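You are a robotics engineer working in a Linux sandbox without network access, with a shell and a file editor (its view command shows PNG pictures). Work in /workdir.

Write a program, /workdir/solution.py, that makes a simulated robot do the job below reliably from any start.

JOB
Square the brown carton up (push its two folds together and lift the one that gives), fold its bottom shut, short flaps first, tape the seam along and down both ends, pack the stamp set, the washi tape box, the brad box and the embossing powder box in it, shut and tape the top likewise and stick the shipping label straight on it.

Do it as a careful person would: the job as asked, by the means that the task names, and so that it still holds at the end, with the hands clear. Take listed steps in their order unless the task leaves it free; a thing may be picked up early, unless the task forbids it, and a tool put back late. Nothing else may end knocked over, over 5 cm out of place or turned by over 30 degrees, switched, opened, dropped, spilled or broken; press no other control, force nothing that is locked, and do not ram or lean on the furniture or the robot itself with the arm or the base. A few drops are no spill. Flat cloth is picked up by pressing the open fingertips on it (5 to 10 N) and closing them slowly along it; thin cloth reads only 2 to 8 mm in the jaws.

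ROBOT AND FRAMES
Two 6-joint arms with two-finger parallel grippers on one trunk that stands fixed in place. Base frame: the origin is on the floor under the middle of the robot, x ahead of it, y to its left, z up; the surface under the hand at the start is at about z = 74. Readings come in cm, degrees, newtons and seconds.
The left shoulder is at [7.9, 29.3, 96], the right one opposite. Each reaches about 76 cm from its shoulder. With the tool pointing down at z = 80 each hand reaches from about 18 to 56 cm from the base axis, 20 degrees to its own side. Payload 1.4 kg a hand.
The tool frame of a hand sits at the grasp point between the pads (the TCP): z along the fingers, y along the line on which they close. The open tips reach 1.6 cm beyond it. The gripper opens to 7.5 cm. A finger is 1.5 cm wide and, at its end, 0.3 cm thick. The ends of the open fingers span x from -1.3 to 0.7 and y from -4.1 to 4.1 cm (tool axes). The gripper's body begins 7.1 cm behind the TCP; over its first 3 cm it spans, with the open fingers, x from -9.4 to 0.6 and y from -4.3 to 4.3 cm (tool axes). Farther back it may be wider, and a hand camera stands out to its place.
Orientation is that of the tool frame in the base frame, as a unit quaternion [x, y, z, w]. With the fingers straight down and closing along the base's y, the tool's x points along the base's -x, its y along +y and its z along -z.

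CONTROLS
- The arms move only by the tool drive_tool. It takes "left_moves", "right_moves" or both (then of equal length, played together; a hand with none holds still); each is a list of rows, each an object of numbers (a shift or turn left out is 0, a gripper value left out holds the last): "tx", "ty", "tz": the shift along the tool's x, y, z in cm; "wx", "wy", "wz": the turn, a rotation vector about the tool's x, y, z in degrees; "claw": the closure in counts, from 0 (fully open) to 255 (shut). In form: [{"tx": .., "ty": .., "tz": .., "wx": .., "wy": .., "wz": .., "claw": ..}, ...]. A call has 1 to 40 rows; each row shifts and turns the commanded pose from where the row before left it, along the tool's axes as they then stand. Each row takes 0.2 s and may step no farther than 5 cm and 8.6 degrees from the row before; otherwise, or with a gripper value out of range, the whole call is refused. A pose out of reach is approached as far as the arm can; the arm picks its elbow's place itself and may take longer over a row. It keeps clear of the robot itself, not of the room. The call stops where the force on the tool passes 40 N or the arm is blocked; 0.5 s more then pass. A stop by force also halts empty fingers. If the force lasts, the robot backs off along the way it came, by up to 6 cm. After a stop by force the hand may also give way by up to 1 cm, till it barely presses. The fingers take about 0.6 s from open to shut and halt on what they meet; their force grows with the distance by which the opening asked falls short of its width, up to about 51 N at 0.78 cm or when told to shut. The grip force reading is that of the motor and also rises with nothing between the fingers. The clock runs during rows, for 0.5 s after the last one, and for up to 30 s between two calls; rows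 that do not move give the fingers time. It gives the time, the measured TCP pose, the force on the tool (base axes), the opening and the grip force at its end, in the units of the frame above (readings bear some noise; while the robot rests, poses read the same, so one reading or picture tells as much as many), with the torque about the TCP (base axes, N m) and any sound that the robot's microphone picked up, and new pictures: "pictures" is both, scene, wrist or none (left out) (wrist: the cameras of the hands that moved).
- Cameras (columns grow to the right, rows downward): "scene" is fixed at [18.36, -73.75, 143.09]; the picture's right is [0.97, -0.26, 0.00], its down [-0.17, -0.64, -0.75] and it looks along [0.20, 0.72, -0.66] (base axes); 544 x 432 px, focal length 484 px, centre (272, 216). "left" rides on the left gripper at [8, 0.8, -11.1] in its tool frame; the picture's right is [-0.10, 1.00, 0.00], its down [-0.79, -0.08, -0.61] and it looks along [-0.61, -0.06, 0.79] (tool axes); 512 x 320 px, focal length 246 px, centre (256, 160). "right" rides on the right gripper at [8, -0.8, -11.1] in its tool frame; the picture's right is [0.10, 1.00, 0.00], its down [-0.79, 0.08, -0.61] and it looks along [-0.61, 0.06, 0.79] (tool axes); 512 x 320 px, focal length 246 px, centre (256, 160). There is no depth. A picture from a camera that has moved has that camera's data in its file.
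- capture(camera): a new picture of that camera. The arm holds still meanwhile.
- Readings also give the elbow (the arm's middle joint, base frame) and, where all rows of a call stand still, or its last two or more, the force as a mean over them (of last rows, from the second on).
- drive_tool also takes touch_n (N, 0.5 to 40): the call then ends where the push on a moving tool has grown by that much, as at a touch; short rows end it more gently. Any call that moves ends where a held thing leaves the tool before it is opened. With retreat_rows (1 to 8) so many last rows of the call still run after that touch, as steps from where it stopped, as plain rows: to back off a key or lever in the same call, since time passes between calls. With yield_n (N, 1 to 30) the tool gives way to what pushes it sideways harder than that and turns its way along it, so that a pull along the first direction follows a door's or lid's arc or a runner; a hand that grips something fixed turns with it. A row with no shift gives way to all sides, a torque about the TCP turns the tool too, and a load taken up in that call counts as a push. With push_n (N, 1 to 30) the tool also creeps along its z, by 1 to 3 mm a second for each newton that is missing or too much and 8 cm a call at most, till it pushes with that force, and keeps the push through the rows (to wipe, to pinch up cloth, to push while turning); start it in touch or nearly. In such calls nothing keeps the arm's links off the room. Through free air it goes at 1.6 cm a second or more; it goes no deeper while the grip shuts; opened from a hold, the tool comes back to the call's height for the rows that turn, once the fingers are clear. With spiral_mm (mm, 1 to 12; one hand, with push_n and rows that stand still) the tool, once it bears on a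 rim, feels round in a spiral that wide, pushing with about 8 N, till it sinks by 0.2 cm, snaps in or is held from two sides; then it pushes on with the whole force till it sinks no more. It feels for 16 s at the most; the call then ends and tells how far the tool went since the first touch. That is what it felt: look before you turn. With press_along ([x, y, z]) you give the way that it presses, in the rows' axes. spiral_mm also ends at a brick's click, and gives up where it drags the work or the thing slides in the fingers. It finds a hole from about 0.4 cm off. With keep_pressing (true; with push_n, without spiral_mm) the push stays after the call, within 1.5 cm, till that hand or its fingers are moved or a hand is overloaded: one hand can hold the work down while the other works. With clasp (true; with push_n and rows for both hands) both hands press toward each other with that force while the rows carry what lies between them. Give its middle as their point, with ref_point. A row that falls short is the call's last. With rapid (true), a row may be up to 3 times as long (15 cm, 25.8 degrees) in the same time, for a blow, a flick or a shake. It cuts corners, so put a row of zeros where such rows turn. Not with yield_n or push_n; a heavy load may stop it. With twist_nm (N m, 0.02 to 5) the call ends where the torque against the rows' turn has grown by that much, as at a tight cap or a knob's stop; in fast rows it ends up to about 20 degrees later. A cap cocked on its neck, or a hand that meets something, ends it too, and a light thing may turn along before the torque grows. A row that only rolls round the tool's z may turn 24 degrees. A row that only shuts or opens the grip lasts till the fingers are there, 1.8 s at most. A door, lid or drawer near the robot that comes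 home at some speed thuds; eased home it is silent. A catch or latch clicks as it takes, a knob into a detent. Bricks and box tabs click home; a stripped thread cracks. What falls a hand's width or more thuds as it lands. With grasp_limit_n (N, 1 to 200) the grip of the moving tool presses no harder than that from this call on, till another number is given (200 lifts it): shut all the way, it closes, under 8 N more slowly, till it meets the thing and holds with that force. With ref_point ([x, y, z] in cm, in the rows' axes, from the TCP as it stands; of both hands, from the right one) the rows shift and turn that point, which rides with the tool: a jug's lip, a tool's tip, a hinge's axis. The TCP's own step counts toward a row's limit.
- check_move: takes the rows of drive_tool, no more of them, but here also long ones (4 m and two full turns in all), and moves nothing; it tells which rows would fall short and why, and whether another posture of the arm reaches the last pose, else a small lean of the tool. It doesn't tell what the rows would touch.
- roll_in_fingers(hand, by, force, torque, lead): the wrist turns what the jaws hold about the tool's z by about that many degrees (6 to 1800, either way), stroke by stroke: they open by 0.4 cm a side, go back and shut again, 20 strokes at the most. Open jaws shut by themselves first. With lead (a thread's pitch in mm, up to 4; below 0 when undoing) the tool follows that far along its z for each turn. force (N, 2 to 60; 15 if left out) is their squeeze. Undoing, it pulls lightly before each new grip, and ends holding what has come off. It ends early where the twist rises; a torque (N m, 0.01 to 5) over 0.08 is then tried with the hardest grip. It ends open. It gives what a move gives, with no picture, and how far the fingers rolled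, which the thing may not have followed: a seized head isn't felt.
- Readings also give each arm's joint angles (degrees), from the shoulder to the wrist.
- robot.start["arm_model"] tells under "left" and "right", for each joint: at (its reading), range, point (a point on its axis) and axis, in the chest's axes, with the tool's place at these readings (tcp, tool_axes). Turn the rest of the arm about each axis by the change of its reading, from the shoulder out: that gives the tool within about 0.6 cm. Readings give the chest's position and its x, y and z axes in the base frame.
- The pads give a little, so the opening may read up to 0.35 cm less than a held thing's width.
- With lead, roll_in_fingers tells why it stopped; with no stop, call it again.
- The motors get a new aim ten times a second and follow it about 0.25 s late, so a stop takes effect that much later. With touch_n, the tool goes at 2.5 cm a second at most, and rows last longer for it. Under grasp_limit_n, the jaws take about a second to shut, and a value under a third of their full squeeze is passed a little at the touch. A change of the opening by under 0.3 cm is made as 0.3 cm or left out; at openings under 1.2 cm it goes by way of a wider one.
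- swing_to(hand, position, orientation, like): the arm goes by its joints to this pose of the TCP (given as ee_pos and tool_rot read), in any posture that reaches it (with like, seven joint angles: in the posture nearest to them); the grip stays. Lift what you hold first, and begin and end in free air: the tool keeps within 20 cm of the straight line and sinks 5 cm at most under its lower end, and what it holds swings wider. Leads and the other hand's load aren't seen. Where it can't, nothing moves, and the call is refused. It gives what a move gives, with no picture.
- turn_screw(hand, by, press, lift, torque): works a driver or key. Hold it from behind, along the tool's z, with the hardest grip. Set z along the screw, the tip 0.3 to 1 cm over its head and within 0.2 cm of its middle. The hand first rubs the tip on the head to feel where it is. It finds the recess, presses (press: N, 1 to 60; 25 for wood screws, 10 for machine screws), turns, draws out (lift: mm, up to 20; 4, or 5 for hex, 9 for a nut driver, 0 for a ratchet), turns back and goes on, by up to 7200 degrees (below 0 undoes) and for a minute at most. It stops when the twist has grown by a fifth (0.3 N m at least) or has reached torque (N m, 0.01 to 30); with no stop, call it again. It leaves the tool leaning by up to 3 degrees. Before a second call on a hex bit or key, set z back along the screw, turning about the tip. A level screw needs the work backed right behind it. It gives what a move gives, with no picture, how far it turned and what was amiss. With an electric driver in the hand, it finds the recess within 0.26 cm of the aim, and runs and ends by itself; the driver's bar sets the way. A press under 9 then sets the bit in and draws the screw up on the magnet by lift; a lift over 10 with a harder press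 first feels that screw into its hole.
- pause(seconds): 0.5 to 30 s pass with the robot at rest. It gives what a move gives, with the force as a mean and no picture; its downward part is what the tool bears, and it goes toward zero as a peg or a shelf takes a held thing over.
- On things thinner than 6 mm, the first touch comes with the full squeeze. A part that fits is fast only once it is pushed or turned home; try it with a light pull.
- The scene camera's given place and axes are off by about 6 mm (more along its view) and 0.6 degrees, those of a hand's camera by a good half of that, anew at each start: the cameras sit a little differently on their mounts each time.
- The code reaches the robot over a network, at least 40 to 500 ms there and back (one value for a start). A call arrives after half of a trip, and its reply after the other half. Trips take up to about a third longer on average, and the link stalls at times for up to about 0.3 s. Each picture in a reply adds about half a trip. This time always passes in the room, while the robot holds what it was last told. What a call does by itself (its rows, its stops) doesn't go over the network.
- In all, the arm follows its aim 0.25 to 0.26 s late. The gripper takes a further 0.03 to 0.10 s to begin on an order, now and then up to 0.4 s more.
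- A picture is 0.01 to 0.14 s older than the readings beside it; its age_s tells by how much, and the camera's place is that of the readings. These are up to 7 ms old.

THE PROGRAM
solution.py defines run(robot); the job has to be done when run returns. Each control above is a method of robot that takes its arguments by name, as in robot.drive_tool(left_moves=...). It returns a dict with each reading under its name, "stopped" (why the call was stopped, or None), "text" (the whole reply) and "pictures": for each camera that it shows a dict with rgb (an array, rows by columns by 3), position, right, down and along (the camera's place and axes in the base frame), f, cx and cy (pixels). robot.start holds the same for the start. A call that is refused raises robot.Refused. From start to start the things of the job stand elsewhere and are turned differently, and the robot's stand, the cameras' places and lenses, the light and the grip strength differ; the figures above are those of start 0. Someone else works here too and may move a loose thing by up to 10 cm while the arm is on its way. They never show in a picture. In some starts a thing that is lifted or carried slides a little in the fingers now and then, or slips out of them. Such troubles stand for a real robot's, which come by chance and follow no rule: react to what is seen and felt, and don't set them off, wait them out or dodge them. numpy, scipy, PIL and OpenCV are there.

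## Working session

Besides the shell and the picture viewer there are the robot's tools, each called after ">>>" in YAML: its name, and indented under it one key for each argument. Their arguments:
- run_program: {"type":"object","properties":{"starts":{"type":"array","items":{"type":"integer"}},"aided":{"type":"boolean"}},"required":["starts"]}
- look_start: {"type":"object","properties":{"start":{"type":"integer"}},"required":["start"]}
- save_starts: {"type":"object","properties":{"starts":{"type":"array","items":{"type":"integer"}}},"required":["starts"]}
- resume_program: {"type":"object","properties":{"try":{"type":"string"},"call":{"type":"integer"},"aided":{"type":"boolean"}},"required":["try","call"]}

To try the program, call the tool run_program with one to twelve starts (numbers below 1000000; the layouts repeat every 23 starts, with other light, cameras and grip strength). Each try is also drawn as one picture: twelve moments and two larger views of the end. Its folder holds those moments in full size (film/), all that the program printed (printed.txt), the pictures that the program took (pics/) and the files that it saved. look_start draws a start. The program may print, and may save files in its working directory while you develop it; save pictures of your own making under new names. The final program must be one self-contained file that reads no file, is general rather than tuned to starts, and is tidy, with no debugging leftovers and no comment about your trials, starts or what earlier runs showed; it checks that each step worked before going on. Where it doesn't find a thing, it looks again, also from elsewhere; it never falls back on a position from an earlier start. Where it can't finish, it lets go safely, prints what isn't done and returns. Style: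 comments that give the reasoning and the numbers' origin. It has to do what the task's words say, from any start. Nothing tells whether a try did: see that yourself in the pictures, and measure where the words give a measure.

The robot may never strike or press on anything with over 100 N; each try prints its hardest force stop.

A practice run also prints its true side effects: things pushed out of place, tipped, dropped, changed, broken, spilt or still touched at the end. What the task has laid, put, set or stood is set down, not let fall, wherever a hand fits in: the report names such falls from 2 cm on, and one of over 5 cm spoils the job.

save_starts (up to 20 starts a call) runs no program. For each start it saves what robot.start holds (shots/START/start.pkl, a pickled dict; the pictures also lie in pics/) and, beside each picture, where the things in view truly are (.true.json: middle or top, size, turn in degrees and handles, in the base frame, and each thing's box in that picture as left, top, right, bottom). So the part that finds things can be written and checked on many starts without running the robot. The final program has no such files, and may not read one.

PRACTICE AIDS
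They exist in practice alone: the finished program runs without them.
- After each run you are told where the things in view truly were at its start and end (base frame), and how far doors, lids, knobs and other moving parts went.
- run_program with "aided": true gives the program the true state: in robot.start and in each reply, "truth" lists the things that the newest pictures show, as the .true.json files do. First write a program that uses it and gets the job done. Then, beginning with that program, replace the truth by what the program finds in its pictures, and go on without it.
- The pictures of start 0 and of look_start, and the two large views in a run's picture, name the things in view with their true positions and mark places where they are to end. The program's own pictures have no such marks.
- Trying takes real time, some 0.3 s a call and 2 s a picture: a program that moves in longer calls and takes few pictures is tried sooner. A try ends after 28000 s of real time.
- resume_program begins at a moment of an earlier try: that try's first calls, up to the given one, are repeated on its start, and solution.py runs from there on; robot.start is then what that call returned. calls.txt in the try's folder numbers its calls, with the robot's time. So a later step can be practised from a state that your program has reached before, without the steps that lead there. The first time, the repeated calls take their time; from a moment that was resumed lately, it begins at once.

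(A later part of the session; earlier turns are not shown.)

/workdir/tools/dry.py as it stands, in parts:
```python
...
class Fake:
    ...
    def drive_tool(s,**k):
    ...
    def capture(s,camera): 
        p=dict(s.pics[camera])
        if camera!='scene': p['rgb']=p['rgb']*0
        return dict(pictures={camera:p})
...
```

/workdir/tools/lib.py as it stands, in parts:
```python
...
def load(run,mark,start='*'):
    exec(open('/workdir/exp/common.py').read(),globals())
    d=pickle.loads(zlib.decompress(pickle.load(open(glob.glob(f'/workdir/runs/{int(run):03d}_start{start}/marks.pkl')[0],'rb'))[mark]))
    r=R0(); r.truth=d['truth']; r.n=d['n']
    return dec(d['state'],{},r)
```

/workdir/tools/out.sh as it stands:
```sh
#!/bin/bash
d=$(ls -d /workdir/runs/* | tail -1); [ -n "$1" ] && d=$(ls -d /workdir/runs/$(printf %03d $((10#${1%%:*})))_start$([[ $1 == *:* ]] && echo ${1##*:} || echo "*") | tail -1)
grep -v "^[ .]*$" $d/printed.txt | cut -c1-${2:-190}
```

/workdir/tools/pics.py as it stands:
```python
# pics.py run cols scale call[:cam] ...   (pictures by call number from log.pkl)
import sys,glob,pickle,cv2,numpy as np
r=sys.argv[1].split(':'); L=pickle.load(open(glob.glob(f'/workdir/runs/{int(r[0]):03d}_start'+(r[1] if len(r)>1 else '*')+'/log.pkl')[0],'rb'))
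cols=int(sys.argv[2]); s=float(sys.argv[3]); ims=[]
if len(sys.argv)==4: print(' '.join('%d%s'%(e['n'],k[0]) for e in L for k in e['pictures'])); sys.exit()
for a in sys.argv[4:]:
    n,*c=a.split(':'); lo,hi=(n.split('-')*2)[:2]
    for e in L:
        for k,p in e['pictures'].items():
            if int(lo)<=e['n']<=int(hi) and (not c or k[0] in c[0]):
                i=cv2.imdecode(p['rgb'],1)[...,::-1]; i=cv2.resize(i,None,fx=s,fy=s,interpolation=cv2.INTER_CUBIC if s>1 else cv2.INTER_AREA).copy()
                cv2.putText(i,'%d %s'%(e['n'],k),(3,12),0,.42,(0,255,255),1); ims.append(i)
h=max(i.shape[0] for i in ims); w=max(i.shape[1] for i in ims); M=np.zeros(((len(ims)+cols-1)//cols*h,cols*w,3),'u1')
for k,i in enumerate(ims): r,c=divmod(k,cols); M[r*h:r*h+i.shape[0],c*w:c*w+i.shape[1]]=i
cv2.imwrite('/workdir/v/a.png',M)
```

>>> run_program:
  starts: [13,2]
  aided: true

```text
start 13: the program ran to its end; ended at 1008 s after 350 calls; force stops 0; side effects: tape gun was pushed out of place; picture: runs/085_start13/film.png
truly, at the start (base frame, cm): brown carton middle [36.8, -6.3, 74.2], turned -91.0 degrees; stamp set middle [31.6, 10.8, 75.5], turned -42.0 degrees; brown carton inside top [32.6, -6.2, 81.3], turned -91.0 degrees; washi tape box middle [28.4, 20.3, 75.9], turned 1.0 degrees; brad box middle [46.5, 8.0, 75.2], turned 86.0 degrees; embossing powder box middle [46.3, 18.0, 75.7], turned 12.0 degrees; shipping label middle [56.2, 17.2, 81.5], turned -87.0 degrees; brown carton left bottom flap middle [28.9, -3.1, 74.8], turned to 0.0 degrees (shut 90.0, open 0.0); brown carton front bottom flap middle [28.4, -6.1, 74.2], turned to 0.0 degrees (shut 90.0, open 0.0); brown carton back bottom flap middle [28.1, -20.1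, 75.1], turned to 0.0 degrees (shut 90.0, open 0.0); brown carton left wall middle [36.9, -3.3, 74.8], turned to 2.0 degrees (shut 90.0, open 0.0); brown carton right bottom flap middle [28.4, -23.1, 74.4], turned to -0.0 degrees (shut 90.0, open 0.0); brown carton back wall middle [36.5, -20.3, 75.1], turned to 178.0 degrees (shut 90.0, open 0.0); brown carton right wall middle [36.4, -23.3, 74.4], turned to 2.0 degrees (shut 90.0, open 0.0); brown carton left top flap middle [44.9, -3.5, 74.8], turned to 0.0 degrees (shut 90.0, open 0.0); brown carton front top flap middle [45.2, -6.5, 74.2], turned to 0.0 degrees (shut 90.0, open 0.0)
truly, at the end (base frame, cm): brown carton middle [40.5, -17.2, 74.2], turned -80.0 degrees; stamp set middle [39.3, 14.3, 75.5], turned -49.0 degrees; washi tape box middle [28.4, 20.3, 75.9], turned 1.0 degrees; brad box middle [46.5, 8.0, 75.2], turned 86.0 degrees; embossing powder box middle [46.3, 18.0, 75.7], turned 12.0 degrees; shipping label middle [56.2, 17.2, 81.5], turned -87.0 degrees; brown carton back bottom flap middle [33.3, -24.8, 87.1], turned to 0.1 degrees (shut 90.0, open 0.0); brown carton back wall middle [41.6, -23.3, 87.1], turned to 116.5 degrees (shut 90.0, open 0.0); brown carton left bottom flap middle [31.4, -11.6, 80.7], turned to 0.0 degrees (shut 90.0, open 0.0); brown carton right bottom flap middle [34.9, -31.7, 80.5], turned to -0.0 degrees (shut 90.0, open 0.0); brown carton left wall middle [39.3, -10.2, 80.7], turned to 63.5 degrees (shut 90.0, open 0.0); brown carton back top flap middle [49.8, -21.9, 87.1], turned to 0.4 degrees (shut 90.0, open 0.0); brown carton right wall middle [42.8, -30.3, 80.6], turned to 63.5 degrees (shut 90.0, open 0.0); brown carton left top flap middle [47.2,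 -8.9, 80.7], turned to 0.0 degrees (shut 90.0, open 0.0); brown carton front bottom flap middle [32.2, -18.6, 74.2], turned to 0.9 degrees (shut 90.0, open 0.0); brown carton right top flap middle [50.6, -28.8, 80.6], turned to 1.2 degrees (shut 90.0, open 0.0)
truly, parts that move: brown carton left bottom flap turns from 90 (shut) to 0 (open) degrees: 0 at the start, 0 to 0 on the way, 0 at the end; brown carton front bottom flap turns from 90 (shut) to 0 (open) degrees: 0 at the start, 0 to 1.2 on the way, 0.9 at the end; brown carton back bottom flap turns from 90 (shut) to 0 (open) degrees: 0 at the start, 0 to 0.1 on the way, 0.1 at the end; brown carton left wall turns from 90 (shut) to 0 (open) degrees: 2 at the start, 2 to 135 on the way, 63.5 at the end; brown carton right bottom flap turns from 90 (shut) to 0 (open) degrees: -0 at the start, -0 to -0 on the way, -0 at the end; brown carton back wall turns from 90 (shut) to 0 (open) degrees: 178 at the start, 45 to 178 on the way, 116.5 at the end; brown carton right wall turns from 90 (shut) to 0 (open) degrees: 2 at the start, 2 to 135 on the way, 63.5 at the end; brown carton left top flap turns from 90 (shut) to 0 (open) degrees: 0 at the start, 0 to 0 on the way, 0 at the end
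.0 0.0 0.0 0.0] true(41.0,-20.2,80.7,9.9) s64 b:0/-0/1/0 t:0/1/1/0
#275 watch C(41.2,-24.3,8.9 s93) 0.15 [0.0 0.0 0.0 0.0] true(41.0,-20.2,80.7,9.9) s64 b:0/-0/1/0 t:0/1/1/0
#280 watch C(41.6,-24.0,10.1 s93) 0.17 [0.0 0.0 0.0 0.0] true(41.0,-20.2,80.7,9.9) s64 b:0/-0/1/0 t:0/1/1/0
#283 watch C(41.6,-24.7,10.1 s93) 0.16 [0.0 0.0 0.0 0.0] true(41.0,-20.2,80.7,9.9) s64 b:0/-0/1/0 t:0/1/1/0
Trying again: cannot make out the carton
#290 watch C(41.2,-24.6,9.5 s93) 0.14 [0.0 0.0 0.0 0.0] true(41.0,-20.2,80.7,9.9) s64 b:0/-0/1/0 t:0/1/1/0
#295 watch C(41.5,-24.6,9.9 s93) 0.17 [0.0 0.0 0.0 0.0] true(41.0,-20.2,80.7,9.9) s64 b:0/-0/1/0 t:0/1/1/0
#300 watch C(41.3,-24.4,10.8 s93) 0.18 [0.0 0.0 0.0 0.0] true(41.0,-20.2,80.7,9.9) s64 b:0/-0/1/0 t:0/1/1/0
#303 watch C(41.5,-24.6,9.7 s93) 0.17 [0.0 0.0 0.0 0.0] true(41.0,-20.2,80.7,9.9) s64 b:0/-0/1/0 t:0/1/1/0
Trying again: cannot make out the carton
#310 watch C(41.7,-24.7,7.7 s93) 0.17 [0.0 0.0 0.0 0.0] true(41.0,-20.2,80.7,9.9) s64 b:0/-0/1/0 t:0/1/1/0
#315 watch C(41.5,-24.3,9.3 s93) 0.13 [0.0 0.0 0.0 0.0] true(41.0,-20.2,80.7,9.9) s64 b:0/-0/1/0 t:0/1/1/0
#320 watch C(41.0,-24.6,10.0 s93) 0.14 [0.0 0.0 0.0 0.0] true(41.0,-20.2,80.7,9.9) s64 b:0/-0/1/0 t:0/1/1/0
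#325 watch C(41.6,-24.4,8.6 s93) 0.13 [0.0 0.0 0.0 0.0] true(41.0,-20.2,80.7,9.9) s64 b:0/-0/1/0 t:0/1/1/0
Trying again: cannot make out the carton
#332 watch C(41.4,-24.6,9.8 s93) 0.13 [0.0 0.0 0.0 0.0] true(41.0,-20.2,80.7,9.9) s64 b:0/-0/1/0 t:0/1/1/0
#337 watch C(41.5,-24.2,9.2 s93) 0.15 [0.0 0.0 0.0 0.0] true(41.0,-20.2,80.7,9.9) s64 b:0/-0/1/0 t:0/1/1/0
#342 watch C(40.9,-23.4,9.9 s93) 0.15 [0.0 0.0 0.0 0.0] true(41.0,-20.2,80.7,9.9) s64 b:0/-0/1/0 t:0/1/1/0
#347 watch C(41.7,-24.4,9.5 s93) 0.17 [0.0 0.0 0.0 0.0] true(41.0,-20.2,80.7,9.9) s64 b:0/-0/1/0 t:0/1/1/0
n.py", line 2421, in main
    steps(b)
    ~~~~~^^^
  File "solution.py", line 2417, in steps
    t=time.time(); b.retry(step,TIMES); b.done+=1; b.robot.mark(name,b); print('   real %.0f s'%(time.time()-t))
                   ~~~~~~~^^^^^^^^^^^^
  File "solution.py", line 1249, in retry
    return step()
  File "solution.py", line 1534, in upend
    self.know_carton()
    ~~~~~~~~~~~~~~~~^^
  File "solution.py", line 1168, in know_carton
    return self.watched or self.watch_carton(*self.arms)
                           ~~~~~~~~~~~~~~~~~^^^^^^^^^^^^
  File "solution.py", line 1164, in watch_carton
    raise Trouble("cannot make out the carton")
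<run_path>.Trouble: cannot make out the carton

start 2: the program ran to its end; ended at 956 s after 377 calls; force stops 0; side effects: tape gun was pushed out of place; picture: runs/085_start2/film.png
truly, at the start (base frame, cm): stamp set middle [29.1, 4.6, 75.5], turned 161.0 degrees; brown carton inside top [25.3, -15.5, 81.3], turned -68.0 degrees; washi tape box middle [23.1, 16.6, 75.9], turned -5.0 degrees; brad box middle [41.5, 8.3, 75.2], turned -69.0 degrees; embossing powder box middle [49.5, -10.8, 75.7], turned -55.0 degrees; shipping label middle [53.1, 12.2, 81.5], turned -93.0 degrees; brown carton back wall middle [34.5, -26.9, 75.1], turned to 178.0 degrees (shut 90.0, open 0.0); brown carton back top flap middle [42.2, -23.7, 75.1], turned to 0.0 degrees (shut 90.0, open 0.0); brown carton back bottom flap middle [26.7, -30.1, 75.1], turned to 0.0 degrees (shut 90.0, open 0.0); brown carton left wall middle [28.0, -11.1, 74.8], turned to 2.0 degrees (shut 90.0, open 0.0); brown carton front top flap middle [36.9, -10.7, 74.2], turned to 0.0 degrees (shut 90.0, open 0.0); brown carton left top flap middle [35.4, -8.1, 74.8], turned to 0.0 degrees (shut 90.0, open 0.0); brown carton front bottom flap middle [21.4, -17.1, 74.2], turned to 0.0 degrees (shut 90.0, open 0.0); brown carton left bottom flap middle [20.6, -14.2, 74.8], turned to 0.0 degrees (shut 90.0, open 0.0); red tape gun middle [37.4, -46.9, 76.9], turned 10.0 degrees; carton leaflet middle [65.8, -18.4, 87.3], turned -91.0 degrees
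truly, at the end (base frame, cm): brown carton middle [39.4, -23.5, 74.2], turned -91.0 degrees; stamp set middle [29.1, 4.6, 75.5], turned 161.0 degrees; washi tape box middle [23.1, 16.6, 75.9], turned -5.0 degrees; brad box middle [41.5, 8.3, 75.2], turned -69.0 degrees; embossing powder box middle [51.5, -10.2, 75.7], turned -42.0 degrees; shipping label middle [53.1, 12.2, 81.5], turned -93.0 degrees; brown carton back bottom flap middle [31.0, -28.3, 87.6], turned to 0.0 degrees (shut 90.0, open 0.0); brown carton back wall middle [39.4, -28.4, 87.6], turned to 110.7 degrees (shut 90.0, open 0.0); brown carton left bottom flap middle [31.5, -15.6, 81.0], turned to 0.0 degrees (shut 90.0, open 0.0); brown carton right bottom flap middle [31.3, -35.9, 80.9], turned to 1.2 degrees (shut 90.0, open 0.0); brown carton left wall middle [39.5, -15.7, 81.0], turned to 69.3 degrees (shut 90.0, open 0.0); brown carton right wall middle [39.2, -36.1, 80.9], turned to 69.3 degrees (shut 90.0, open 0.0); brown carton back top flap middle [47.7, -28.5, 87.6], turned to 0.0 degrees (shut 90.0, open 0.0); brown carton left top flap middle [47.5, -15.9, 81.0], turned to 0.3 degrees (shut 90.0, open 0.0); brown carton right top flap middle [47.2, -36.2, 80.8], turned to 0.0 degrees (shut 90.0, open 0.0); brown carton front bottom flap middle [31.0, -23.3, 74.2], turned to 0.1 degrees (shut 90.0, open 0.0)
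truly, parts that move: brown carton back wall turns from 90 (shut) to 0 (open) degrees: 178 at the start, 45 to 178 on the way, 110.7 at the end; brown carton back top flap turns from 90 (shut) to 0 (open) degrees: 0 at the start, 0 to 0 on the way, 0 at the end; brown carton back bottom flap turns from 90 (shut) to 0 (open) degrees: 0 at the start, 0 to 0 on the way, 0 at the end; brown carton left wall turns from 90 (shut) to 0 (open) degrees: 2 at the start, 2 to 135 on the way, 69.3 at the end; brown carton front top flap turns from 90 (shut) to 0 (open) degrees: 0 at the start, 0 to 1.3 on the way, 1.3 at the end; brown carton left top flap turns from 90 (shut) to 0 (open) degrees: 0 at the start, 0 to 1.4 on the way, 0.3 at the end; brown carton front bottom flap turns from 90 (shut) to 0 (open) degrees: 0 at the start, 0 to 0.1 on the way, 0.1 at the end; brown carton left bottom flap turns from 90 (shut) to 0 (open) degrees: 0 at the start, 0 to 0 on the way, 0 at the end
0.2 -0.1 0.7] [0.1 0.2 -0.2] 
#289 carried true(39.5,-25.9,81.5,-0.8) s65 b:0/1/0/0 t:0/0/1/0
#296 watch C(39.1,-27.7,-1.2 s84) 0.19 [0.0 0.0 0.0 0.0] true(39.5,-25.8,80.9,-0.6) s69 b:0/1/0/0 t:0/0/1/0
#301 watch C(39.4,-27.0,-0.4 s84) 0.24 [0.0 0.0 0.0 0.0] true(39.5,-25.8,80.9,-0.6) s69 b:0/1/0/0 t:0/0/1/0
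Trying again: no place for the carton where the hands have room
#308 watch C(39.0,-27.2,-0.4 s84) 0.21 [0.0 0.0 0.0 0.0] true(39.5,-25.8,80.9,-0.6) s69 b:0/1/0/0 t:0/0/1/0
#313 watch C(39.2,-27.7,-1.2 s84) 0.25 [0.0 0.0 0.0 0.0] true(39.5,-25.8,80.9,-0.6) s69 b:0/1/0/0 t:0/0/1/0
#313 bring -0.45 C(40.0,-26.0,-5.0 s84) 2.4 
#318 check C(39.4,-27.3,-0.0 s84) 0.063 1.1 
#321 clamp 20.4 ((38 15 0) (38 15 0)) [-0.2 -0.0 0.6] [0.0 0.3 -0.1] 
#322 carried true(39.7,-26.0,81.4,-0.6) s66 b:0/1/0/0 t:0/0/1/0
#329 watch C(39.4,-27.5,-1.2 s84) 0.22 [0.0 0.0 0.0 0.0] true(39.6,-26.0,81.0,-0.8) s69 b:0/1/0/0 t:0/0/1/0
#334 watch C(39.4,-27.1,-0.1 s84) 0.25 [0.0 0.0 0.0 0.0] true(39.6,-26.0,81.0,-0.8) s69 b:0/1/0/0 t:0/0/1/0
#334 bring -0.45 C(40.0,-26.0,-5.0 s84) 2.4 
#339 check C(39.5,-27.2,1.1 s84) 0.062 1.2 
#344 clamp 20.5 ((38 15 0) (38 15 0)) [-0.1 -0.0 0.6] [0.2 0.2 -0.1] 
#345 carried true(39.5,-25.8,81.5,-0.8) s65 b:0/1/0/0 t:0/0/1/0
#352 watch C(39.3,-27.8,-0.2 s84) 0.25 [0.0 0.0 0.0 0.0] true(39.5,-25.8,80.9,-0.8) s69 b:0/1/0/0 t:0/0/1/0
#352 bring -0.45 C(40.0,-26.0,-5.0 s84) 2.4 
#357 check C(39.4,-27.2,-0.0 s84) 0.041 1.8 
#361 clamp 20.5 ((38 15 0) (38 15 0)) [-0.1 0.0 0.5] [0.2 0.3 -0.0] 
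#362 carried true(39.4,-26.0,81.4,-0.6) s66 b:0/1/0/0 t:0/0/1/0
#369 watch C(39.0,-27.8,-1.5 s84) 0.2 [0.0 0.0 0.0 0.0] true(39.4,-25.9,81.0,-0.8) s69 b:0/1/0/0 t:0/0/1/0
#374 watch C(39.1,-27.9,-1.0 s84) 0.23 [0.0 0.0 0.0 0.0] true(39.4,-25.9,81.0,-0.8) s69 b:0/1/0/0 t:0/0/1/0
line 2421, in main
    steps(b)
    ~~~~~^^^
  File "solution.py", line 2417, in steps
    t=time.time(); b.retry(step,TIMES); b.done+=1; b.robot.mark(name,b); print('   real %.0f s'%(time.time()-t))
                   ~~~~~~~^^^^^^^^^^^^
  File "solution.py", line 1249, in retry
    return step()
  File "solution.py", line 1537, in upend
    self.bring(lambda carton: self.plan_tumble(carton, 2)[1], (-5, -15, 5), V(40, -14))
    ~~~~~~~~~~^^^^^^^^^^^^^^^^^^^^^^^^^^^^^^^^^^^^^^^^^^^^^^^^^^^^^^^^^^^^^^^^^^^^^^^^^
  File "solution.py", line 1525, in bring
    raise Trouble("no place for the carton where the hands have room")
<run_path>.Trouble: no place for the carton where the hands have room
```

```bash
cd /workdir; tools/out.sh 85:13 | head -70; echo; tools/out.sh 85:2 | head -60
```

```text
#53 leaflet [61.7 -12.9 74.0] 0.44 0.55 
MARK seen 53 t 102.0
   real 73 s
#56 stage [42.6 -42.1 10.2] [43.6 -49.5 35.2] 3.1 
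#58 confirm tape  [-0.0 -0.1 -0.9] 1.1 
#63 seize tape  2.2 [-0.2 0.0 -0.3] 
MARK staged 69 t 139.4
   real 17 s
#74 watch C(36.5,-13.6,-1.0 s2) 0.35 [0.0 0.0 0.0 0.0] true(36.6,-13.3,74.6,-1.4) s2 b:0/-0/0/0 t:0/-0/0/0
#74 shear C(36.5,-13.6,-1.2 s2) (110) true(36.6,-13.3,74.6,-1.4) s2 b:0/-0/0/0 t:0/-0/0/0
#78 check C(37.1,-13.5,-1.9 s2) 0.3 1.0 
#84 lift [0.2 -0.2 -0.0] [0.2 -0.5 -0.6] true(36.5,-13.3,75.5,-3.1) s9 b:0/-0/0/0 t:0/-0/0/0
#85 up [0.1 0.3 -0.1] [0.2 -0.1 0.3] true(36.7,-6.7,81.8,-3.1) s86 b:0/-0/0/0 t:0/-0/0/0
#86 over [0.1 2.6 -2.8] [0.3 -1.8 1.1] true(36.6,-5.8,86.7,-3.4) s135 b:0/-0/0/0 t:0/-0/0/0
#94 watch C(36.5,-6.0,-2.3 s87) 0.32 [0.0 0.0 0.0 0.0] true(36.2,-6.5,81.4,-2.0) s92 b:0/-0/0/0 t:0/-0/0/0
#94 shear C(36.4,-6.6,-2.1 s93) (33 53 74 87 98 110 124 136 115 101 66) true(36.2,-6.5,81.4,-2.0) s92 b:0/-0/0/0 t:0/-0/0/0
MARK square 94 t 195.6
   real 54 s
#99 check C(36.8,-6.6,-1.6 s93) 0.31 1.0 
#103 clamp 20.5 ((38 45 0) (56 65 2.5)) [0.0 -0.1 0.1] [-0.2 0.2 -0.1] 
#104 carried true(33.4,-7.9,81.4,-11.6) s89 b:-0/-0/0/0 t:0/0/1/0
#111 watch C(32.8,-14.8,-7.7 s93) 0.17 [0.0 0.0 0.0 0.0] true(33.4,-11.4,80.7,-8.5) s64 b:-0/-0/1/0 t:0/1/1/0
#116 watch C(32.5,-15.7,-8.7 s93) 0.19 [0.0 0.0 0.0 0.0] true(33.4,-11.4,80.7,-8.5) s64 b:-0/-0/1/0 t:0/1/1/0
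#121 watch C(32.7,-15.3,-7.4 s93) 0.19 [0.0 0.0 0.0 0.0] true(33.4,-11.4,80.7,-8.5) s64 b:-0/-0/1/0 t:0/1/1/0
#126 watch C(33.0,-15.0,-8.3 s93) 0.21 [0.0 0.0 0.0 0.0] true(33.4,-11.4,80.7,-8.5) s64 b:-0/-0/1/0 t:0/1/1/0
#126 bring -0.05 C(40.0,-14.0,-5.0 s93) 3.1 
#130 check C(32.8,-16.1,-8.5 s93) 0.053 2.1 
#133 clamp 21.7 ((38 15 0) (38 15 0)) [0.3 0.5 0.2] [0.7 -0.5 0.1] 
#134 carried true(38.7,-13.3,80.9,0.6) s69 b:0/-0/1/0 t:0/1/1/0
#141 watch C(38.7,-16.8,-1.1 s93) 0.2 [0.0 0.0 0.0 0.0] true(38.9,-13.5,80.8,-0.8) s68 b:0/-0/1/0 t:0/1/1/0
#146 watch C(38.7,-16.8,-0.5 s93) 0.16 [0.0 0.0 0.0 0.0] true(38.9,-13.5,80.8,-0.8) s68 b:0/-0/1/0 t:0/1/1/0
#151 watch C(38.9,-16.6,0.3 s93) 0.19 [0.0 0.0 0.0 0.0] true(38.9,-13.5,80.8,-0.8) s68 b:0/-0/1/0 t:0/1/1/0
#156 watch C(38.8,-16.6,0.6 s93) 0.19 [0.0 0.0 0.0 0.0] true(38.9,-13.5,80.8,-0.8) s68 b:0/-0/1/0 t:0/1/1/0
#161 check C(39.1,-17.2,-1.8 s93) 0.15 1.0 
#165 clamp 20.8 ((38 65 0) (38 75 2.5)) [0.3 0.2 0.3] [0.1 0.2 0.2] 
#166 carried true(33.2,-18.8,81.4,-12.5) s91 b:0/-0/1/0 t:0/1/1/0
#173 watch C(33.6,-25.1,-6.7 s93) 0.3 [0.0 0.0 0.0 0.0] true(34.1,-22.2,81.0,-7.1) s71 b:0/-0/1/0 t:0/1/1/0
#173 bring -0.81 C(40.0,-14.0,-5.0 s93) 3.1 
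#178 check C(32.5,-24.4,-11.5 s93) 0.12 1 
#183 clamp 20.7 ((38 15 0) (38 15 0)) [0.1 -0.0 0.4] [-0.0 -0.0 -0.2] 
#184 carried true(39.8,-13.7,81.8,-0.6) s64 b:0/-0/1/0 t:0/1/1/0
#191 watch C(39.6,-16.5,0.1 s93) 0.19 [0.0 0.0 0.0 0.0] true(39.8,-13.6,81.0,-0.8) s70 b:0/-0/1/0 t:0/1/1/0
#196 watch C(39.6,-16.9,-1.7 s93) 0.23 [0.0 0.0 0.0 0.0] true(39.8,-13.6,81.0,-0.8) s70 b:0/-0/1/0 t:0/1/1/0
#201 check C(39.9,-17.0,0.1 s93) 0.14 0.98 
#204 clamp 20.8 ((38 65 0) (38 75 2.5)) [0.5 0.3 0.3] [0.0 0.3 0.2] 
#205 carried true(35.5,-19.1,81.4,-10.4) s90 b:0/-0/1/0 t:0/1/1/0
#212 watch C(36.2,-24.6,-6.7 s93) 0.27 [0.0 0.0 0.0 0.0] true(36.2,-22.0,81.0,-6.5) s72 b:0/-0/1/0 t:0/1/1/0
#212 bring -0.54 C(40.0,-14.0,-5.0 s93) 3.1 
#217 check C(35.0,-24.9,-3.9 s93) 0.13 1 
#221 clamp 20.6 ((38 15 0) (38 15 0)) [0.2 -0.0 0.3] [0.0 0.1 -0.2] 
#222 carried true(39.2,-13.7,81.7,-0.8) s64 b:0/-0/1/0 t:0/1/1/0
#229 watch C(39.0,-16.9,-1.4 s93) 0.17 [0.0 0.0 0.0 0.0] true(39.1,-13.6,81.0,-1.1) s70 b:0/-0/1/0 t:0/1/1/0
#234 watch C(39.0,-16.9,-1.0 s93) 0.23 [0.0 0.0 0.0 0.0] true(39.1,-13.6,81.0,-1.1) s70 b:0/-0/1/0 t:0/1/1/0
#239 check C(39.3,-17.1,-2.5 s93) 0.16 1.0 
#244 clamp 20.9 ((38 65 0) (38 75 2.5)) [0.6 0.2 0.6] [-0.2 0.2 -0.2] 
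#245 carried true(34.2,-15.6,86.8,5.3) s91 b:0/-0/1/0 t:0/1/1/0
#252 watch C(39.5,-16.2,5.3 s93) 0.4 [0.0 0.0 0.0 0.0] true(39.3,-15.7,81.4,5.7) s90 b:0/-0/1/0 t:0/1/1/0
#257 check C(39.4,-16.1,6.1 s93) 0.32 0.97 
#262 clamp 20.6 ((47 55 0) (30 75 2.5)) [0.1 0.0 0.1] [-0.1 0.3 0.1] 
#263 carried true(38.2,-19.6,81.4,4.5) s92 b:0/-0/1/0 t:0/1/1/0
#270 watch C(41.4,-24.4,9.1 s93) 0.14 [0.0 0.0 0.0 0.0] true(41.0,-20.2,80.7,9.9) s64 b:0/-0/1/0 t:0/1/1/0
#275 watch C(41.2,-24.3,8.9 s93) 0.15 [0.0 0.0 0.0 0.0] true(41.0,-20.2,80.7,9.9) s64 b:0/-0/1/0 t:0/1/1/0
#280 watch C(41.6,-24.0,10.1 s93) 0.17 [0.0 0.0 0.0 0.0] true(41.0,-20.2,80.7,9.9) s64 b:0/-0/1/0 t:0/1/1/0
#283 watch C(41.6,-24.7,10.1 s93) 0.16 [0.0 0.0 0.0 0.0] true(41.0,-20.2,80.7,9.9) s64 b:0/-0/1/0 t:0/1/1/0
Trying again: cannot make out the carton
#290 watch C(41.2,-24.6,9.5 s93) 0.14 [0.0 0.0 0.0 0.0] true(41.0,-20.2,80.7,9.9) s64 b:0/-0/1/0 t:0/1/1/0
#295 watch C(41.5,-24.6,9.9 s93) 0.17 [0.0 0.0 0.0 0.0] true(41.0,-20.2,80.7,9.9) s64 b:0/-0/1/0 t:0/1/1/0
#300 watch C(41.3,-24.4,10.8 s93) 0.18 [0.0 0.0 0.0 0.0] true(41.0,-20.2,80.7,9.9) s64 b:0/-0/1/0 t:0/1/1/0
#303 watch C(41.5,-24.6,9.7 s93) 0.17 [0.0 0.0 0.0 0.0] true(41.0,-20.2,80.7,9.9) s64 b:0/-0/1/0 t:0/1/1/0
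Trying again: cannot make out the carton

#58 leaflet [56.8 -18.1 74.0] -1.9 0.58 
MARK seen 58 t 114.7
   real 80 s
#61 stage [37.5 -46.7 10.5] [38.8 -54.3 40.5] 4.0 
#63 confirm tape  [-0.3 -0.1 -0.4] 1.1 
#66 seize tape  2.2 [-0.1 -0.0 -0.1] 
MARK staged 72 t 153.2
   real 18 s
#77 watch C(31.7,-20.2,23.0 s2) 0.44 [0.0 0.0 0.0 0.0] true(31.8,-20.4,74.6,22.2) s2 b:0/-0/0/0 t:0/?/0/0
#77 shear C(31.7,-20.3,23.0 s2) (146) true(31.8,-20.4,74.6,22.2) s2 b:0/-0/0/0 t:0/?/0/0
#81 check C(32.1,-20.3,22.5 s2) 0.32 0.99 
#92 watch C(32.7,-18.6,1.2 s2) 0.46 [0.0 0.0 0.0 0.0] true(32.4,-18.8,74.6,1.4) s2 b:0/-0/0/0 t:0/?/0/0
#92 shear C(32.5,-18.7,1.4 s2) (172) true(32.4,-18.8,74.6,1.4) s2 b:0/-0/0/0 t:0/?/0/0
#96 check C(32.7,-18.7,1.4 s2) 0.38 1.0 
#102 lift [0.1 -0.1 -0.4] [-0.3 -0.4 -0.4] true(32.4,-18.8,75.6,-1.1) s10 b:0/-0/0/0 t:0/?/0/0
#103 up [-0.4 0.4 -0.6] [0.3 -0.2 0.1] true(32.3,-12.2,81.5,1.7) s85 b:0/-0/0/0 t:0/?/0/0
#104 over [-0.4 3.0 -3.4] [0.4 -1.6 0.9] true(32.5,-11.0,86.5,1.7) s135 b:0/-0/0/0 t:1/?/0/0
#112 watch C(31.9,-13.6,1.8 s87) 0.33 [0.0 0.0 0.0 0.0] true(32.0,-13.0,81.3,2.0) s81 b:0/0/0/0 t:1/0/0/0
#112 shear C(32.0,-13.2,1.9 s84) (58 88 110 122 124 103 98 91 80 57 39) true(32.0,-13.0,81.3,2.0) s81 b:0/0/0/0 t:1/0/0/0
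MARK square 112 t 232.6
   real 73 s
#112 bring -0.027 C(38.0,-28.0,-5.0 s84) 2.2 
#117 check C(32.1,-13.0,2.1 s84) 0.34 0.99 
#121 clamp 20.6 ((38 15 0) (38 15 0)) [-0.4 -0.1 0.2] [-0.1 -0.0 -0.2] 
#122 carried true(37.3,-27.0,81.9,-1.1) s58 b:0/0/0/0 t:1/0/0/0
#129 watch C(37.2,-30.7,-0.8 s84) 0.13 [0.0 0.0 0.0 0.0] true(37.4,-27.4,80.7,-0.8) s63 b:0/0/0/0 t:1/0/0/0
#134 watch C(36.9,-30.6,-0.7 s84) 0.12 [0.0 0.0 0.0 0.0] true(37.4,-27.4,80.7,-0.8) s63 b:0/0/0/0 t:1/0/0/0
#139 watch C(36.7,-30.5,0.6 s84) 0.14 [0.0 0.0 0.0 0.0] true(37.4,-27.4,80.7,-0.8) s63 b:0/0/0/0 t:1/0/0/0
#144 watch C(37.0,-29.7,-0.5 s84) 0.16 [0.0 0.0 0.0 0.0] true(37.4,-27.4,80.7,-0.8) s63 b:0/0/0/0 t:1/0/0/0
Trying again: cannot make out the carton
#151 watch C(37.1,-30.1,0.2 s84) 0.16 [0.0 0.0 0.0 0.0] true(37.4,-27.4,80.7,-0.8) s63 b:0/0/0/0 t:1/0/0/0
#156 watch C(36.6,-29.8,-1.2 s84) 0.11 [0.0 0.0 0.0 0.0] true(37.4,-27.4,80.7,-0.8) s63 b:0/0/0/0 t:1/0/0/0
#161 watch C(37.1,-29.1,-1.1 s84) 0.17 [0.0 0.0 0.0 0.0] true(37.4,-27.4,80.7,-0.8) s63 b:0/0/0/0 t:1/0/0/0
#164 watch C(36.8,-28.4,-2.1 s84) 0.16 [0.0 0.0 0.0 0.0] true(37.4,-27.4,80.7,-0.8) s63 b:0/0/0/0 t:1/0/0/0
Trying again: cannot make out the carton
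#171 watch C(36.6,-30.6,-1.2 s84) 0.11 [0.0 0.0 0.0 0.0] true(37.4,-27.4,80.7,-0.8) s63 b:0/0/0/0 t:1/0/0/0
#176 watch C(36.7,-30.1,-2.4 s84) 0.14 [0.0 0.0 0.0 0.0] true(37.4,-27.4,80.7,-0.8) s63 b:0/0/0/0 t:1/0/0/0
#181 watch C(36.8,-29.1,-1.5 s84) 0.17 [0.0 0.0 0.0 0.0] true(37.4,-27.4,80.7,-0.8) s63 b:0/0/0/0 t:1/0/0/0
#184 watch C(36.9,-30.6,-1.3 s84) 0.21 [0.0 0.0 0.0 0.0] true(37.4,-27.4,80.7,-0.8) s63 b:0/0/0/0 t:1/0/0/0
#184 bring -10.2 C(40.0,-26.0,-5.0 s84) 2.4 
#189 check C(37.2,-30.7,-1.7 s84) 0.0089 6.1 
#192 clamp 21.2 ((38 15 0) (38 15 0)) [-0.2 0.5 0.4] [0.8 0.0 0.2] 
#193 carried true(40.0,-26.0,81.0,0.3) s68 b:0/0/0/0 t:1/0/0/0
#200 watch C(39.9,-28.1,0.4 s84) 0.2 [0.0 0.0 0.0 0.0] true(40.0,-25.9,80.9,-0.3) s69 b:0/0/0/0 t:1/0/0/0
#205 watch C(39.6,-28.0,-0.9 s84) 0.19 [0.0 0.0 0.0 0.0] true(40.0,-25.9,80.9,-0.3) s69 b:0/0/0/0 t:1/0/0/0
#210 watch C(39.8,-27.4,-2.1 s84) 0.23 [0.0 0.0 0.0 0.0] true(40.0,-25.9,80.9,-0.3) s69 b:0/0/0/0 t:1/0/0/0
#215 check C(39.6,-28.9,1.6 s84) 0.12 0.89 
#219 clamp 20.7 ((38 65 0) (30 75 2.5)) [0.5 0.2 1.0] [0.1 0.2 0.2] 
#220 carried true(34.0,-25.8,86.6,7.6) s84 b:0/1/0/0 t:1/0/0/0
#227 watch C(39.0,-25.5,6.9 s84) 0.45 [0.0 0.0 0.0 0.0] true(38.9,-25.7,81.3,7.3) s84 b:0/1/0/0 t:1/0/0/0
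#227 bring -10.3 C(40.0,-26.0,-5.0 s84) 2.3 
#232 check C(39.0,-25.7,6.8 s84) 0.36 1 
#235 clamp 20.2 ((38 15 0) (38 15 0)) [-0.4 -0.5 0.8] [0.1 0.1 -0.2] 
#236 carried true(37.7,-25.5,81.9,3.1) s61 b:0/1/0/0 t:1/0/0/0
#243 watch C(37.3,-28.1,2.0 s84) 0.17 [0.0 0.0 0.0 0.0] true(37.5,-25.8,80.8,3.7) s66 b:0/1/0/0 t:0/0/0/0
#248 watch C(37.1,-28.4,3.4 s84) 0.15 [0.0 0.0 0.0 0.0] true(37.5,-25.8,80.8,3.7) s66 b:0/1/0/0 t:0/0/0/0
#253 watch C(37.1,-27.6,4.1 s84) 0.16 [0.0 0.0 0.0 0.0] true(37.5,-25.8,80.8,3.7) s66 b:0/1/0/0 t:0/0/0/0
#258 watch C(37.3,-27.9,4.3 s84) 0.19 [0.0 0.0 0.0 0.0] true(37.5,-25.8,80.8,3.7) s66 b:0/1/0/0 t:0/0/0/0
#258 bring -10.3 C(40.0,-26.0,-5.0 s84) 2.4 
#263 check C(37.8,-29.3,0.6 s84) 0.026 2.3 
```

```bash
cd /workdir && ls -l --time-style=full-iso runs/085_start13 runs/085_start2; ls -l --time-style=full-iso runs/085_start13/pics | sed -n '2p;$p'; nproc; free -g; python tools/pics.py 85:13 4 1 | cut -c1-900
```

```text
runs/085_start13:
total 51268
-rw-r--r-- 1 agent agent     7412 1970-01-01 00:00:00.000000000 +0000 calls.txt
drwxr-xr-x 2 agent agent     4096 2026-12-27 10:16:13.541521323 +0000 film
-rw-r--r-- 1 agent agent  1498749 1970-01-01 00:00:00.000000000 +0000 film.png
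-rw-r--r-- 1 agent agent 49445522 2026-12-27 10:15:56.905520621 +0000 log.pkl
-rw-r--r-- 1 agent agent  1390121 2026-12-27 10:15:56.864128288 +0000 marks.pkl
drwxr-xr-x 2 agent agent    16384 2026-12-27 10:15:56.844079734 +0000 pics
-rw-r--r-- 1 agent agent     6751 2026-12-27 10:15:50.241520340 +0000 printed.txt
-rw-r--r-- 1 agent agent   121812 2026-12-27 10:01:18.675505269 +0000 solution.py

runs/085_start2:
total 52944
-rw-r--r-- 1 agent agent     8001 1970-01-01 00:00:00.000000000 +0000 calls.txt
drwxr-xr-x 2 agent agent     4096 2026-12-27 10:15:15.393518870 +0000 film
-rw-r--r-- 1 agent agent  1353121 1970-01-01 00:00:00.000000000 +0000 film.png
-rw-r--r-- 1 agent agent 51341317 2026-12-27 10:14:59.365518194 +0000 log.pkl
-rw-r--r-- 1 agent agent  1354588 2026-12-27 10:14:59.325836974 +0000 marks.pkl
drwxr-xr-x 2 agent agent    16384 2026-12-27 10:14:59.311351703 +0000 pics
-rw-r--r-- 1 agent agent     7387 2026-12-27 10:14:55.773518043 +0000 printed.txt
-rw-r--r-- 1 agent agent   121812 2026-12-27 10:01:18.256781430 +0000 solution.py
-rw-r--r-- 1 agent agent    197 1970-01-01 00:00:00.000000000 +0000 000_left.json
-rw-r--r-- 1 agent agent 283714 1970-01-01 00:00:00.000000000 +0000 380_right.png
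2
               total        used        free      shared  buff/cache   available
Mem:               3           0           3           0           0           3
Swap:              0           0           0
0s 0r 0l 2s 5l 7l 9l 11l 13l 15l 17l 19l 21l 23l 25l 27l 30r 32r 34r 36r 38r 40r 42r 44r 46r 48r 50r 52r 55r 56s 58r 68r 69s 71l 73r 74s 76s 77l 78r 91l 93r 94s 97s 98l 99r 108l 110r 111s 113l 115r 116s 118l 120r 121s 123l 125r 126s 128s 129l 130r 138l 140r 141s 143l 145r 146s 148l 150r 151s 153l 155r 156s 159s 160l 161r 170l 172r 173s 176s 177l 178r 188l 190r 191s 193l 195r 196s 199s 200l 201r 209l 211r 212s 215s 216l 217r 226l 228r 229s 231l 233r 234s 237s 238l 239r 249l 251r 252s 255s 256l 257r 267l 269r 270s 272l 274r 275s 277l 279r 280s 282l 283s 287l 289r 290s 292l 294r 295s 297l 299r 300s 302l 303s 307l 309r 310s 312l 314r 315s 317l 319r 320s 322l 324r 325s 329l 331r 332s 334l 336r 337s 339l 341r 342s 344l 346r 347s
```

View /workdir/runs/085_start13/film.png

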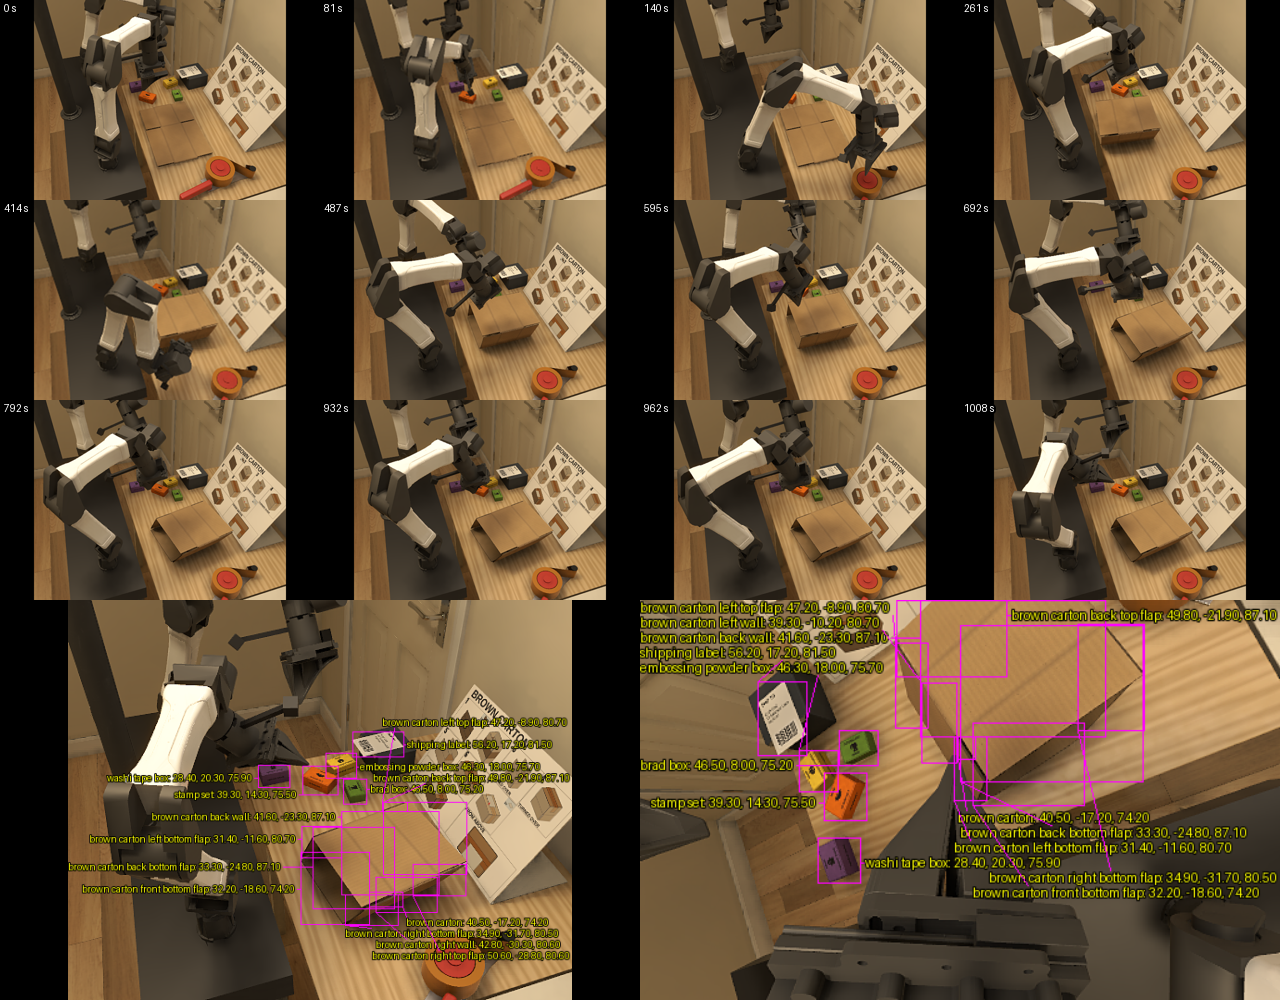

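```bash
cd /workdir && python - <<'E'
import json
L=json.load(open('tools/layouts.json'))
for k,l in L.items():
    print(k,'dx %.0f dy %.0f leaf %.0f'%(l['dx'],l['dy'],l['leaf']),'flat',[round(x) for x in l['flat']],' '.join('%s(%d,%d,%d)'%(n[:3],*[round(x) for x in v]) for n,v in l['things'].items()))
E
cat tools/lib.py /tmp/t6.py /tmp/t7.py /tmp/t8.py
```

```text
0 dx 5 dy 0 leaf 62 flat [33, -15, 9] sta(30,7,0) was(30,14,-170) bra(51,1,-5) emb(44,11,153) lab(57,13,-3)
1 dx 0 dy -5 leaf 56 flat [40, -27, 18] sta(32,0,12) was(27,9,-94) bra(43,1,5) emb(34,9,-98) lab(51,6,-2)
2 dx 0 dy 0 leaf 56 flat [32, -20, 22] sta(29,5,161) was(23,17,-5) bra(42,8,-69) emb(50,-11,-55) lab(53,12,-3)
3 dx 0 dy 5 leaf 56 flat [32, -15, 27] sta(22,11,174) was(39,11,-1) bra(45,-3,77) emb(22,20,160) lab(52,16,3)
4 dx 20 dy -5 leaf 76 flat [47, -25, -3] sta(50,0,96) was(46,9,-21) bra(60,-3,-45) emb(57,10,0) lab(71,7,6)
5 dx 10 dy -10 leaf 66 flat [42, -28, 0] sta(41,-6,5) was(37,6,82) bra(60,-12,122) emb(52,6,171) lab(61,1,0)
6 dx 5 dy 10 leaf 62 flat [34, -11, 10] sta(54,1,176) was(30,24,105) bra(45,16,-120) emb(31,14,142) lab(58,22,-4)
7 dx 10 dy -5 leaf 66 flat [38, -25, 3] sta(35,1,-2) was(35,10,136) bra(50,0,8) emb(45,10,-57) lab(61,6,0)
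8 dx 15 dy -10 leaf 72 flat [47, -29, 10] sta(48,-5,163) was(41,4,-34) bra(57,-4,96) emb(53,6,-22) lab(66,2,-3)
9 dx 15 dy -5 leaf 72 flat [53, -24, 2] sta(37,-3,129) was(42,8,13) bra(51,1,-9) emb(53,9,-30) lab(66,8,1)
10 dx 15 dy 5 leaf 72 flat [48, -11, 9] sta(41,11,160) was(36,21,12) bra(51,13,61) emb(56,22,-23) lab(66,17,-2)
11 dx 15 dy -5 leaf 72 flat [42, -25, 15] sta(38,6,-77) was(52,-1,67) bra(64,-12,159) emb(47,8,-4) lab(62,7,-5)
12 dx 5 dy -5 leaf 62 flat [40, -24, -10] sta(26,2,79) was(37,8,-7) bra(34,-1,102) emb(46,3,-2) lab(56,7,-3)
13 dx 5 dy 5 leaf 62 flat [37, -13, -1] sta(32,11,-42) was(28,20,1) bra(46,8,86) emb(46,18,12) lab(56,17,3)
14 dx 10 dy -10 leaf 66 flat [45, -28, 0] sta(35,-3,0) was(37,5,71) bra(44,-2,92) emb(46,5,0) lab(61,1,0)
15 dx 15 dy 10 leaf 72 flat [48, -8, 0] sta(44,16,111) was(36,25,179) bra(67,7,60) emb(46,28,161) lab(66,21,0)
16 dx 10 dy -5 leaf 66 flat [45, -22, -28] sta(40,2,-114) was(37,12,2) bra(53,2,-144) emb(52,11,-10) lab(65,7,5)
17 dx 15 dy 0 leaf 72 flat [47, -19, 10] sta(45,7,-13) was(44,16,-77) bra(55,5,-163) emb(56,14,144) lab(70,12,3)
18 dx 10 dy -10 leaf 66 flat [46, -28, 2] sta(46,-3,147) was(36,6,-8) bra(62,-15,123) emb(35,-2,18) lab(64,2,0)
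19 dx 10 dy -5 leaf 66 flat [42, -23, 0] sta(41,0,-62) was(35,10,0) bra(52,3,120) emb(59,-7,103) lab(61,6,0)
20 dx 15 dy 5 leaf 72 flat [48, -14, -1] sta(43,10,146) was(38,19,2) bra(55,9,-58) emb(54,20,-162) lab(64,16,0)
21 dx 15 dy 5 leaf 72 flat [42, -13, 10] sta(38,13,8) was(37,21,9) bra(51,10,174) emb(54,18,-105) lab(70,17,8)
22 dx 15 dy 5 leaf 72 flat [48, -13, 0] sta(40,12,0) was(36,20,-108) bra(67,4,111) emb(55,14,-73) lab(66,16,0)
import glob,pickle,os,json
_s=''.join(open(f).read() for f in sorted(glob.glob('/workdir/src/[a-z]_*.py')))+open('/workdir/src/dev.py').read()
exec(compile(_s,'sol','exec'))
CAL13 = dict(left=[-0.01, -0.3, 1.18, 4.31, -0.23, -1.44, 0.42, -1.06, 0.0, 2.13, -0.26, -0.65, 0.01, 0.31, -0.09, -0.12, 0.24, -0.33],
 right=[-0.67, 1.7, 0.36, -6.15, -0.88, 1.88, -0.19, -2.0, -0.01, -3.01, -0.25, -0.1, 0.25, -0.13, -0.06, -0.1, 0.18, 0.11])
def arms(cal=None,n=13):
    st=pickle.load(open(f'/workdir/shots/{n}/start.pkl','rb')); A=[Arm(s,st) for s in SIDES]
    if cal:
        for a in A: a.error=V(*cal[a.side])
    return A
class Cam:
    def __init__(s): s.error=np.zeros(6)
def logviews(run,A,cam=None,start='*'):
    cam=cam or Cam()
    for e in pickle.load(open(glob.glob(f'/workdir/runs/{int(run):03d}_start{start}/log.pkl')[0],'rb')):
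        for a in A: a.read(e['last'])
        for k,p in e['pictures'].items():
            v=View(dict(p,rgb=cv2.imdecode(p['rgb'],1)),dict(left=A[0],right=A[1],scene=cam)[k],A); v.n,v.cam,v.truth=e['n'],k,{t['name']:t for t in e['truth'] or []}
            yield v
def draw(v,pieces=(),things=(),s=1.0,text=''):
    im=v.rgb[...,::-1].copy(); im[v.hidden>0]=im[v.hidden>0]//2+np.array([60,0,0],'u1')
    im=cv2.resize(im,None,fx=s,fy=s,interpolation=cv2.INTER_CUBIC if s>1 else cv2.INTER_AREA)
    P=lambda p: np.round(((v.project(p)+.5)*s-.5)*16).astype(int)
    for e in pieces: a,b=P(np.array([e[0]*.8+e[1]*.2,e[0]*.2+e[1]*.8])); cv2.line(im,tuple(a.tolist()),tuple(b.tolist()),(255,255,0),1,cv2.LINE_AA,4)
    for t in things:
        for c,pts in t.parts:
            if t.p is not None and v.depth(t.p)>5: cv2.polylines(im,[cv2.convexHull(P(t.p+pts@t.R.T).astype('i4'))],True,(255,255,0),1,cv2.LINE_AA,4)
    cv2.putText(im,text,(3,12),0,.42,(0,255,255),1); return im
def sheet(ims,cols=3,out='/workdir/v/a.png'):
    h=max(i.shape[0] for i in ims); w=max(i.shape[1] for i in ims); M=np.zeros(((len(ims)+cols-1)//cols*h,cols*w,3),'u1')
    for k,i in enumerate(ims): r,c=divmod(k,cols); M[r*h:r*h+i.shape[0],c*w:c*w+i.shape[1]]=i
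    cv2.imwrite(out,M)
def truecarton(T):
    """carton pose from truth (z = end of bottom flaps)"""
    c=lambda n:V(*T['brown carton '+n]['centre'])
    l,r=c('left wall'),c('right wall'); y=unit(l-r); z=V(*T['brown carton right wall']['axis']); z=unit(z)
    p=(l+r)/2
    if (c('left bottom flap')-p)@z<0: z=-z
    if y[1]<0: y=-y
    y=unit(y-(y@z)*z); return p,np.column_stack([np.cross(y,z),y,z])
class R0: pass
TN={'label':'shipping label','tape gun':'red tape gun'}
def bench(run,start):
    r=R0(); r.start=pickle.load(open(f'/workdir/shots/{int(start)%23}/start.pkl','rb')); b=Bench(r)
    vs=list(logviews(run,b.arms,b.scene,start)); T={}
    for v in vs: T.update(v.truth)
    return b,vs,T
def truthplace(t,T):
    u=T[TN.get(t.name,t.name)]; return V(*u['centre'][:2],u['yaw']+90*(t.name=='label'))
def gauge(b,T):
    P=np.array([t.place()[:2] for t in b.things.values()]); Q=np.array([truthplace(t,T)[:2] for t in b.things.values()])
    p,q=P-P.mean(0),Q-Q.mean(0); a=np.degrees(np.arctan2((p[:,0]*q[:,1]-p[:,1]*q[:,0]).sum(),(p*q).sum()))
    return (lambda x:Rz(a)@(x-V(*P.mean(0),0))+V(*Q.mean(0),0)),a
def load(run,mark,start='*'):
    exec(open('/workdir/exp/common.py').read(),globals())
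    d=pickle.loads(zlib.decompress(pickle.load(open(glob.glob(f'/workdir/runs/{int(run):03d}_start{start}/marks.pkl')[0],'rb'))[mark]))
    r=R0(); r.truth=d['truth']; r.n=d['n']
    return dec(d['state'],{},r)
__name__='x'; exec(open('/workdir/tools/world.py').read())
def top(b,text,extra=()):
    im=np.full((330,400,3),255,'u1'); P=lambda p:np.c_[200-(p[:,1]+10)*4.4,330-(p[:,0]-10)*4.4].astype('i4')
    for bx in b.obstacles()[1:]+STAND[:1]+list(extra): cv2.polylines(im,[cv2.convexHull(P(bx.corners()))],True,(90,90,90),1)
    for t in b.things.values():
        if t.p is not None: cv2.putText(im,t.name[:2],tuple((P(t.p[None])[0]+(-8,4)).tolist()),0,.4,(0,0,255),1)
    cv2.line(im,*map(tuple,P(np.array([[b.near_edge,40],[b.near_edge,-60]])).tolist()),(0,150,0))
    cv2.putText(im,text,(3,12),0,.42,(255,0,0),1); return im
def upto(n,last):
    b=mk(n)
    for name,step in b.steps():
        step()
        if name==last: return b
exec(open('/tmp/t6.py').read())
def f(n):
    b=upto(n,'spread'); b.robot=None; return n,enc(b,{})
from multiprocessing import Pool
import __main__; f.__module__='__main__'
with Pool(2) as p: S=dict(p.map(f,[n for n in range(23) if n!=3]))
pickle.dump(S,open('/tmp/spread.pkl','wb'))
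exec(open('/tmp/t6.py').read())
S=pickle.load(open('/tmp/spread.pkl','rb')); ims=[]; SHOW[:]=['relay']
for n in (1,5,7,8,11,12,14,15,16,19,22):
    b=dec(S[n],{},None); b.out=[]
    try:
        for name in GOODS: b.pack(b.things[name])
    except Trouble as e: print(n,b.out[-1])
    ims.append(top(b,'%d %s'%(n,name)))
sheet(ims,4)
```

```bash
cd /workdir && cat > solution.py <<'E'
import time,os
def run(robot):
    t=time.time(); print('begin',t%10000, os.cpu_count(), os.getloadavg())
    for k in range(10):
        robot.capture(camera='left')
    t1=time.time(); print('pics',t1-t)
    for k in range(10):
        robot.drive_tool(left_moves=[dict(tx=0.2*(-1)**k)]*15)
    print('moves',time.time()-t1, os.getloadavg(), time.time()%10000)
E
```

```text
(no output)
```

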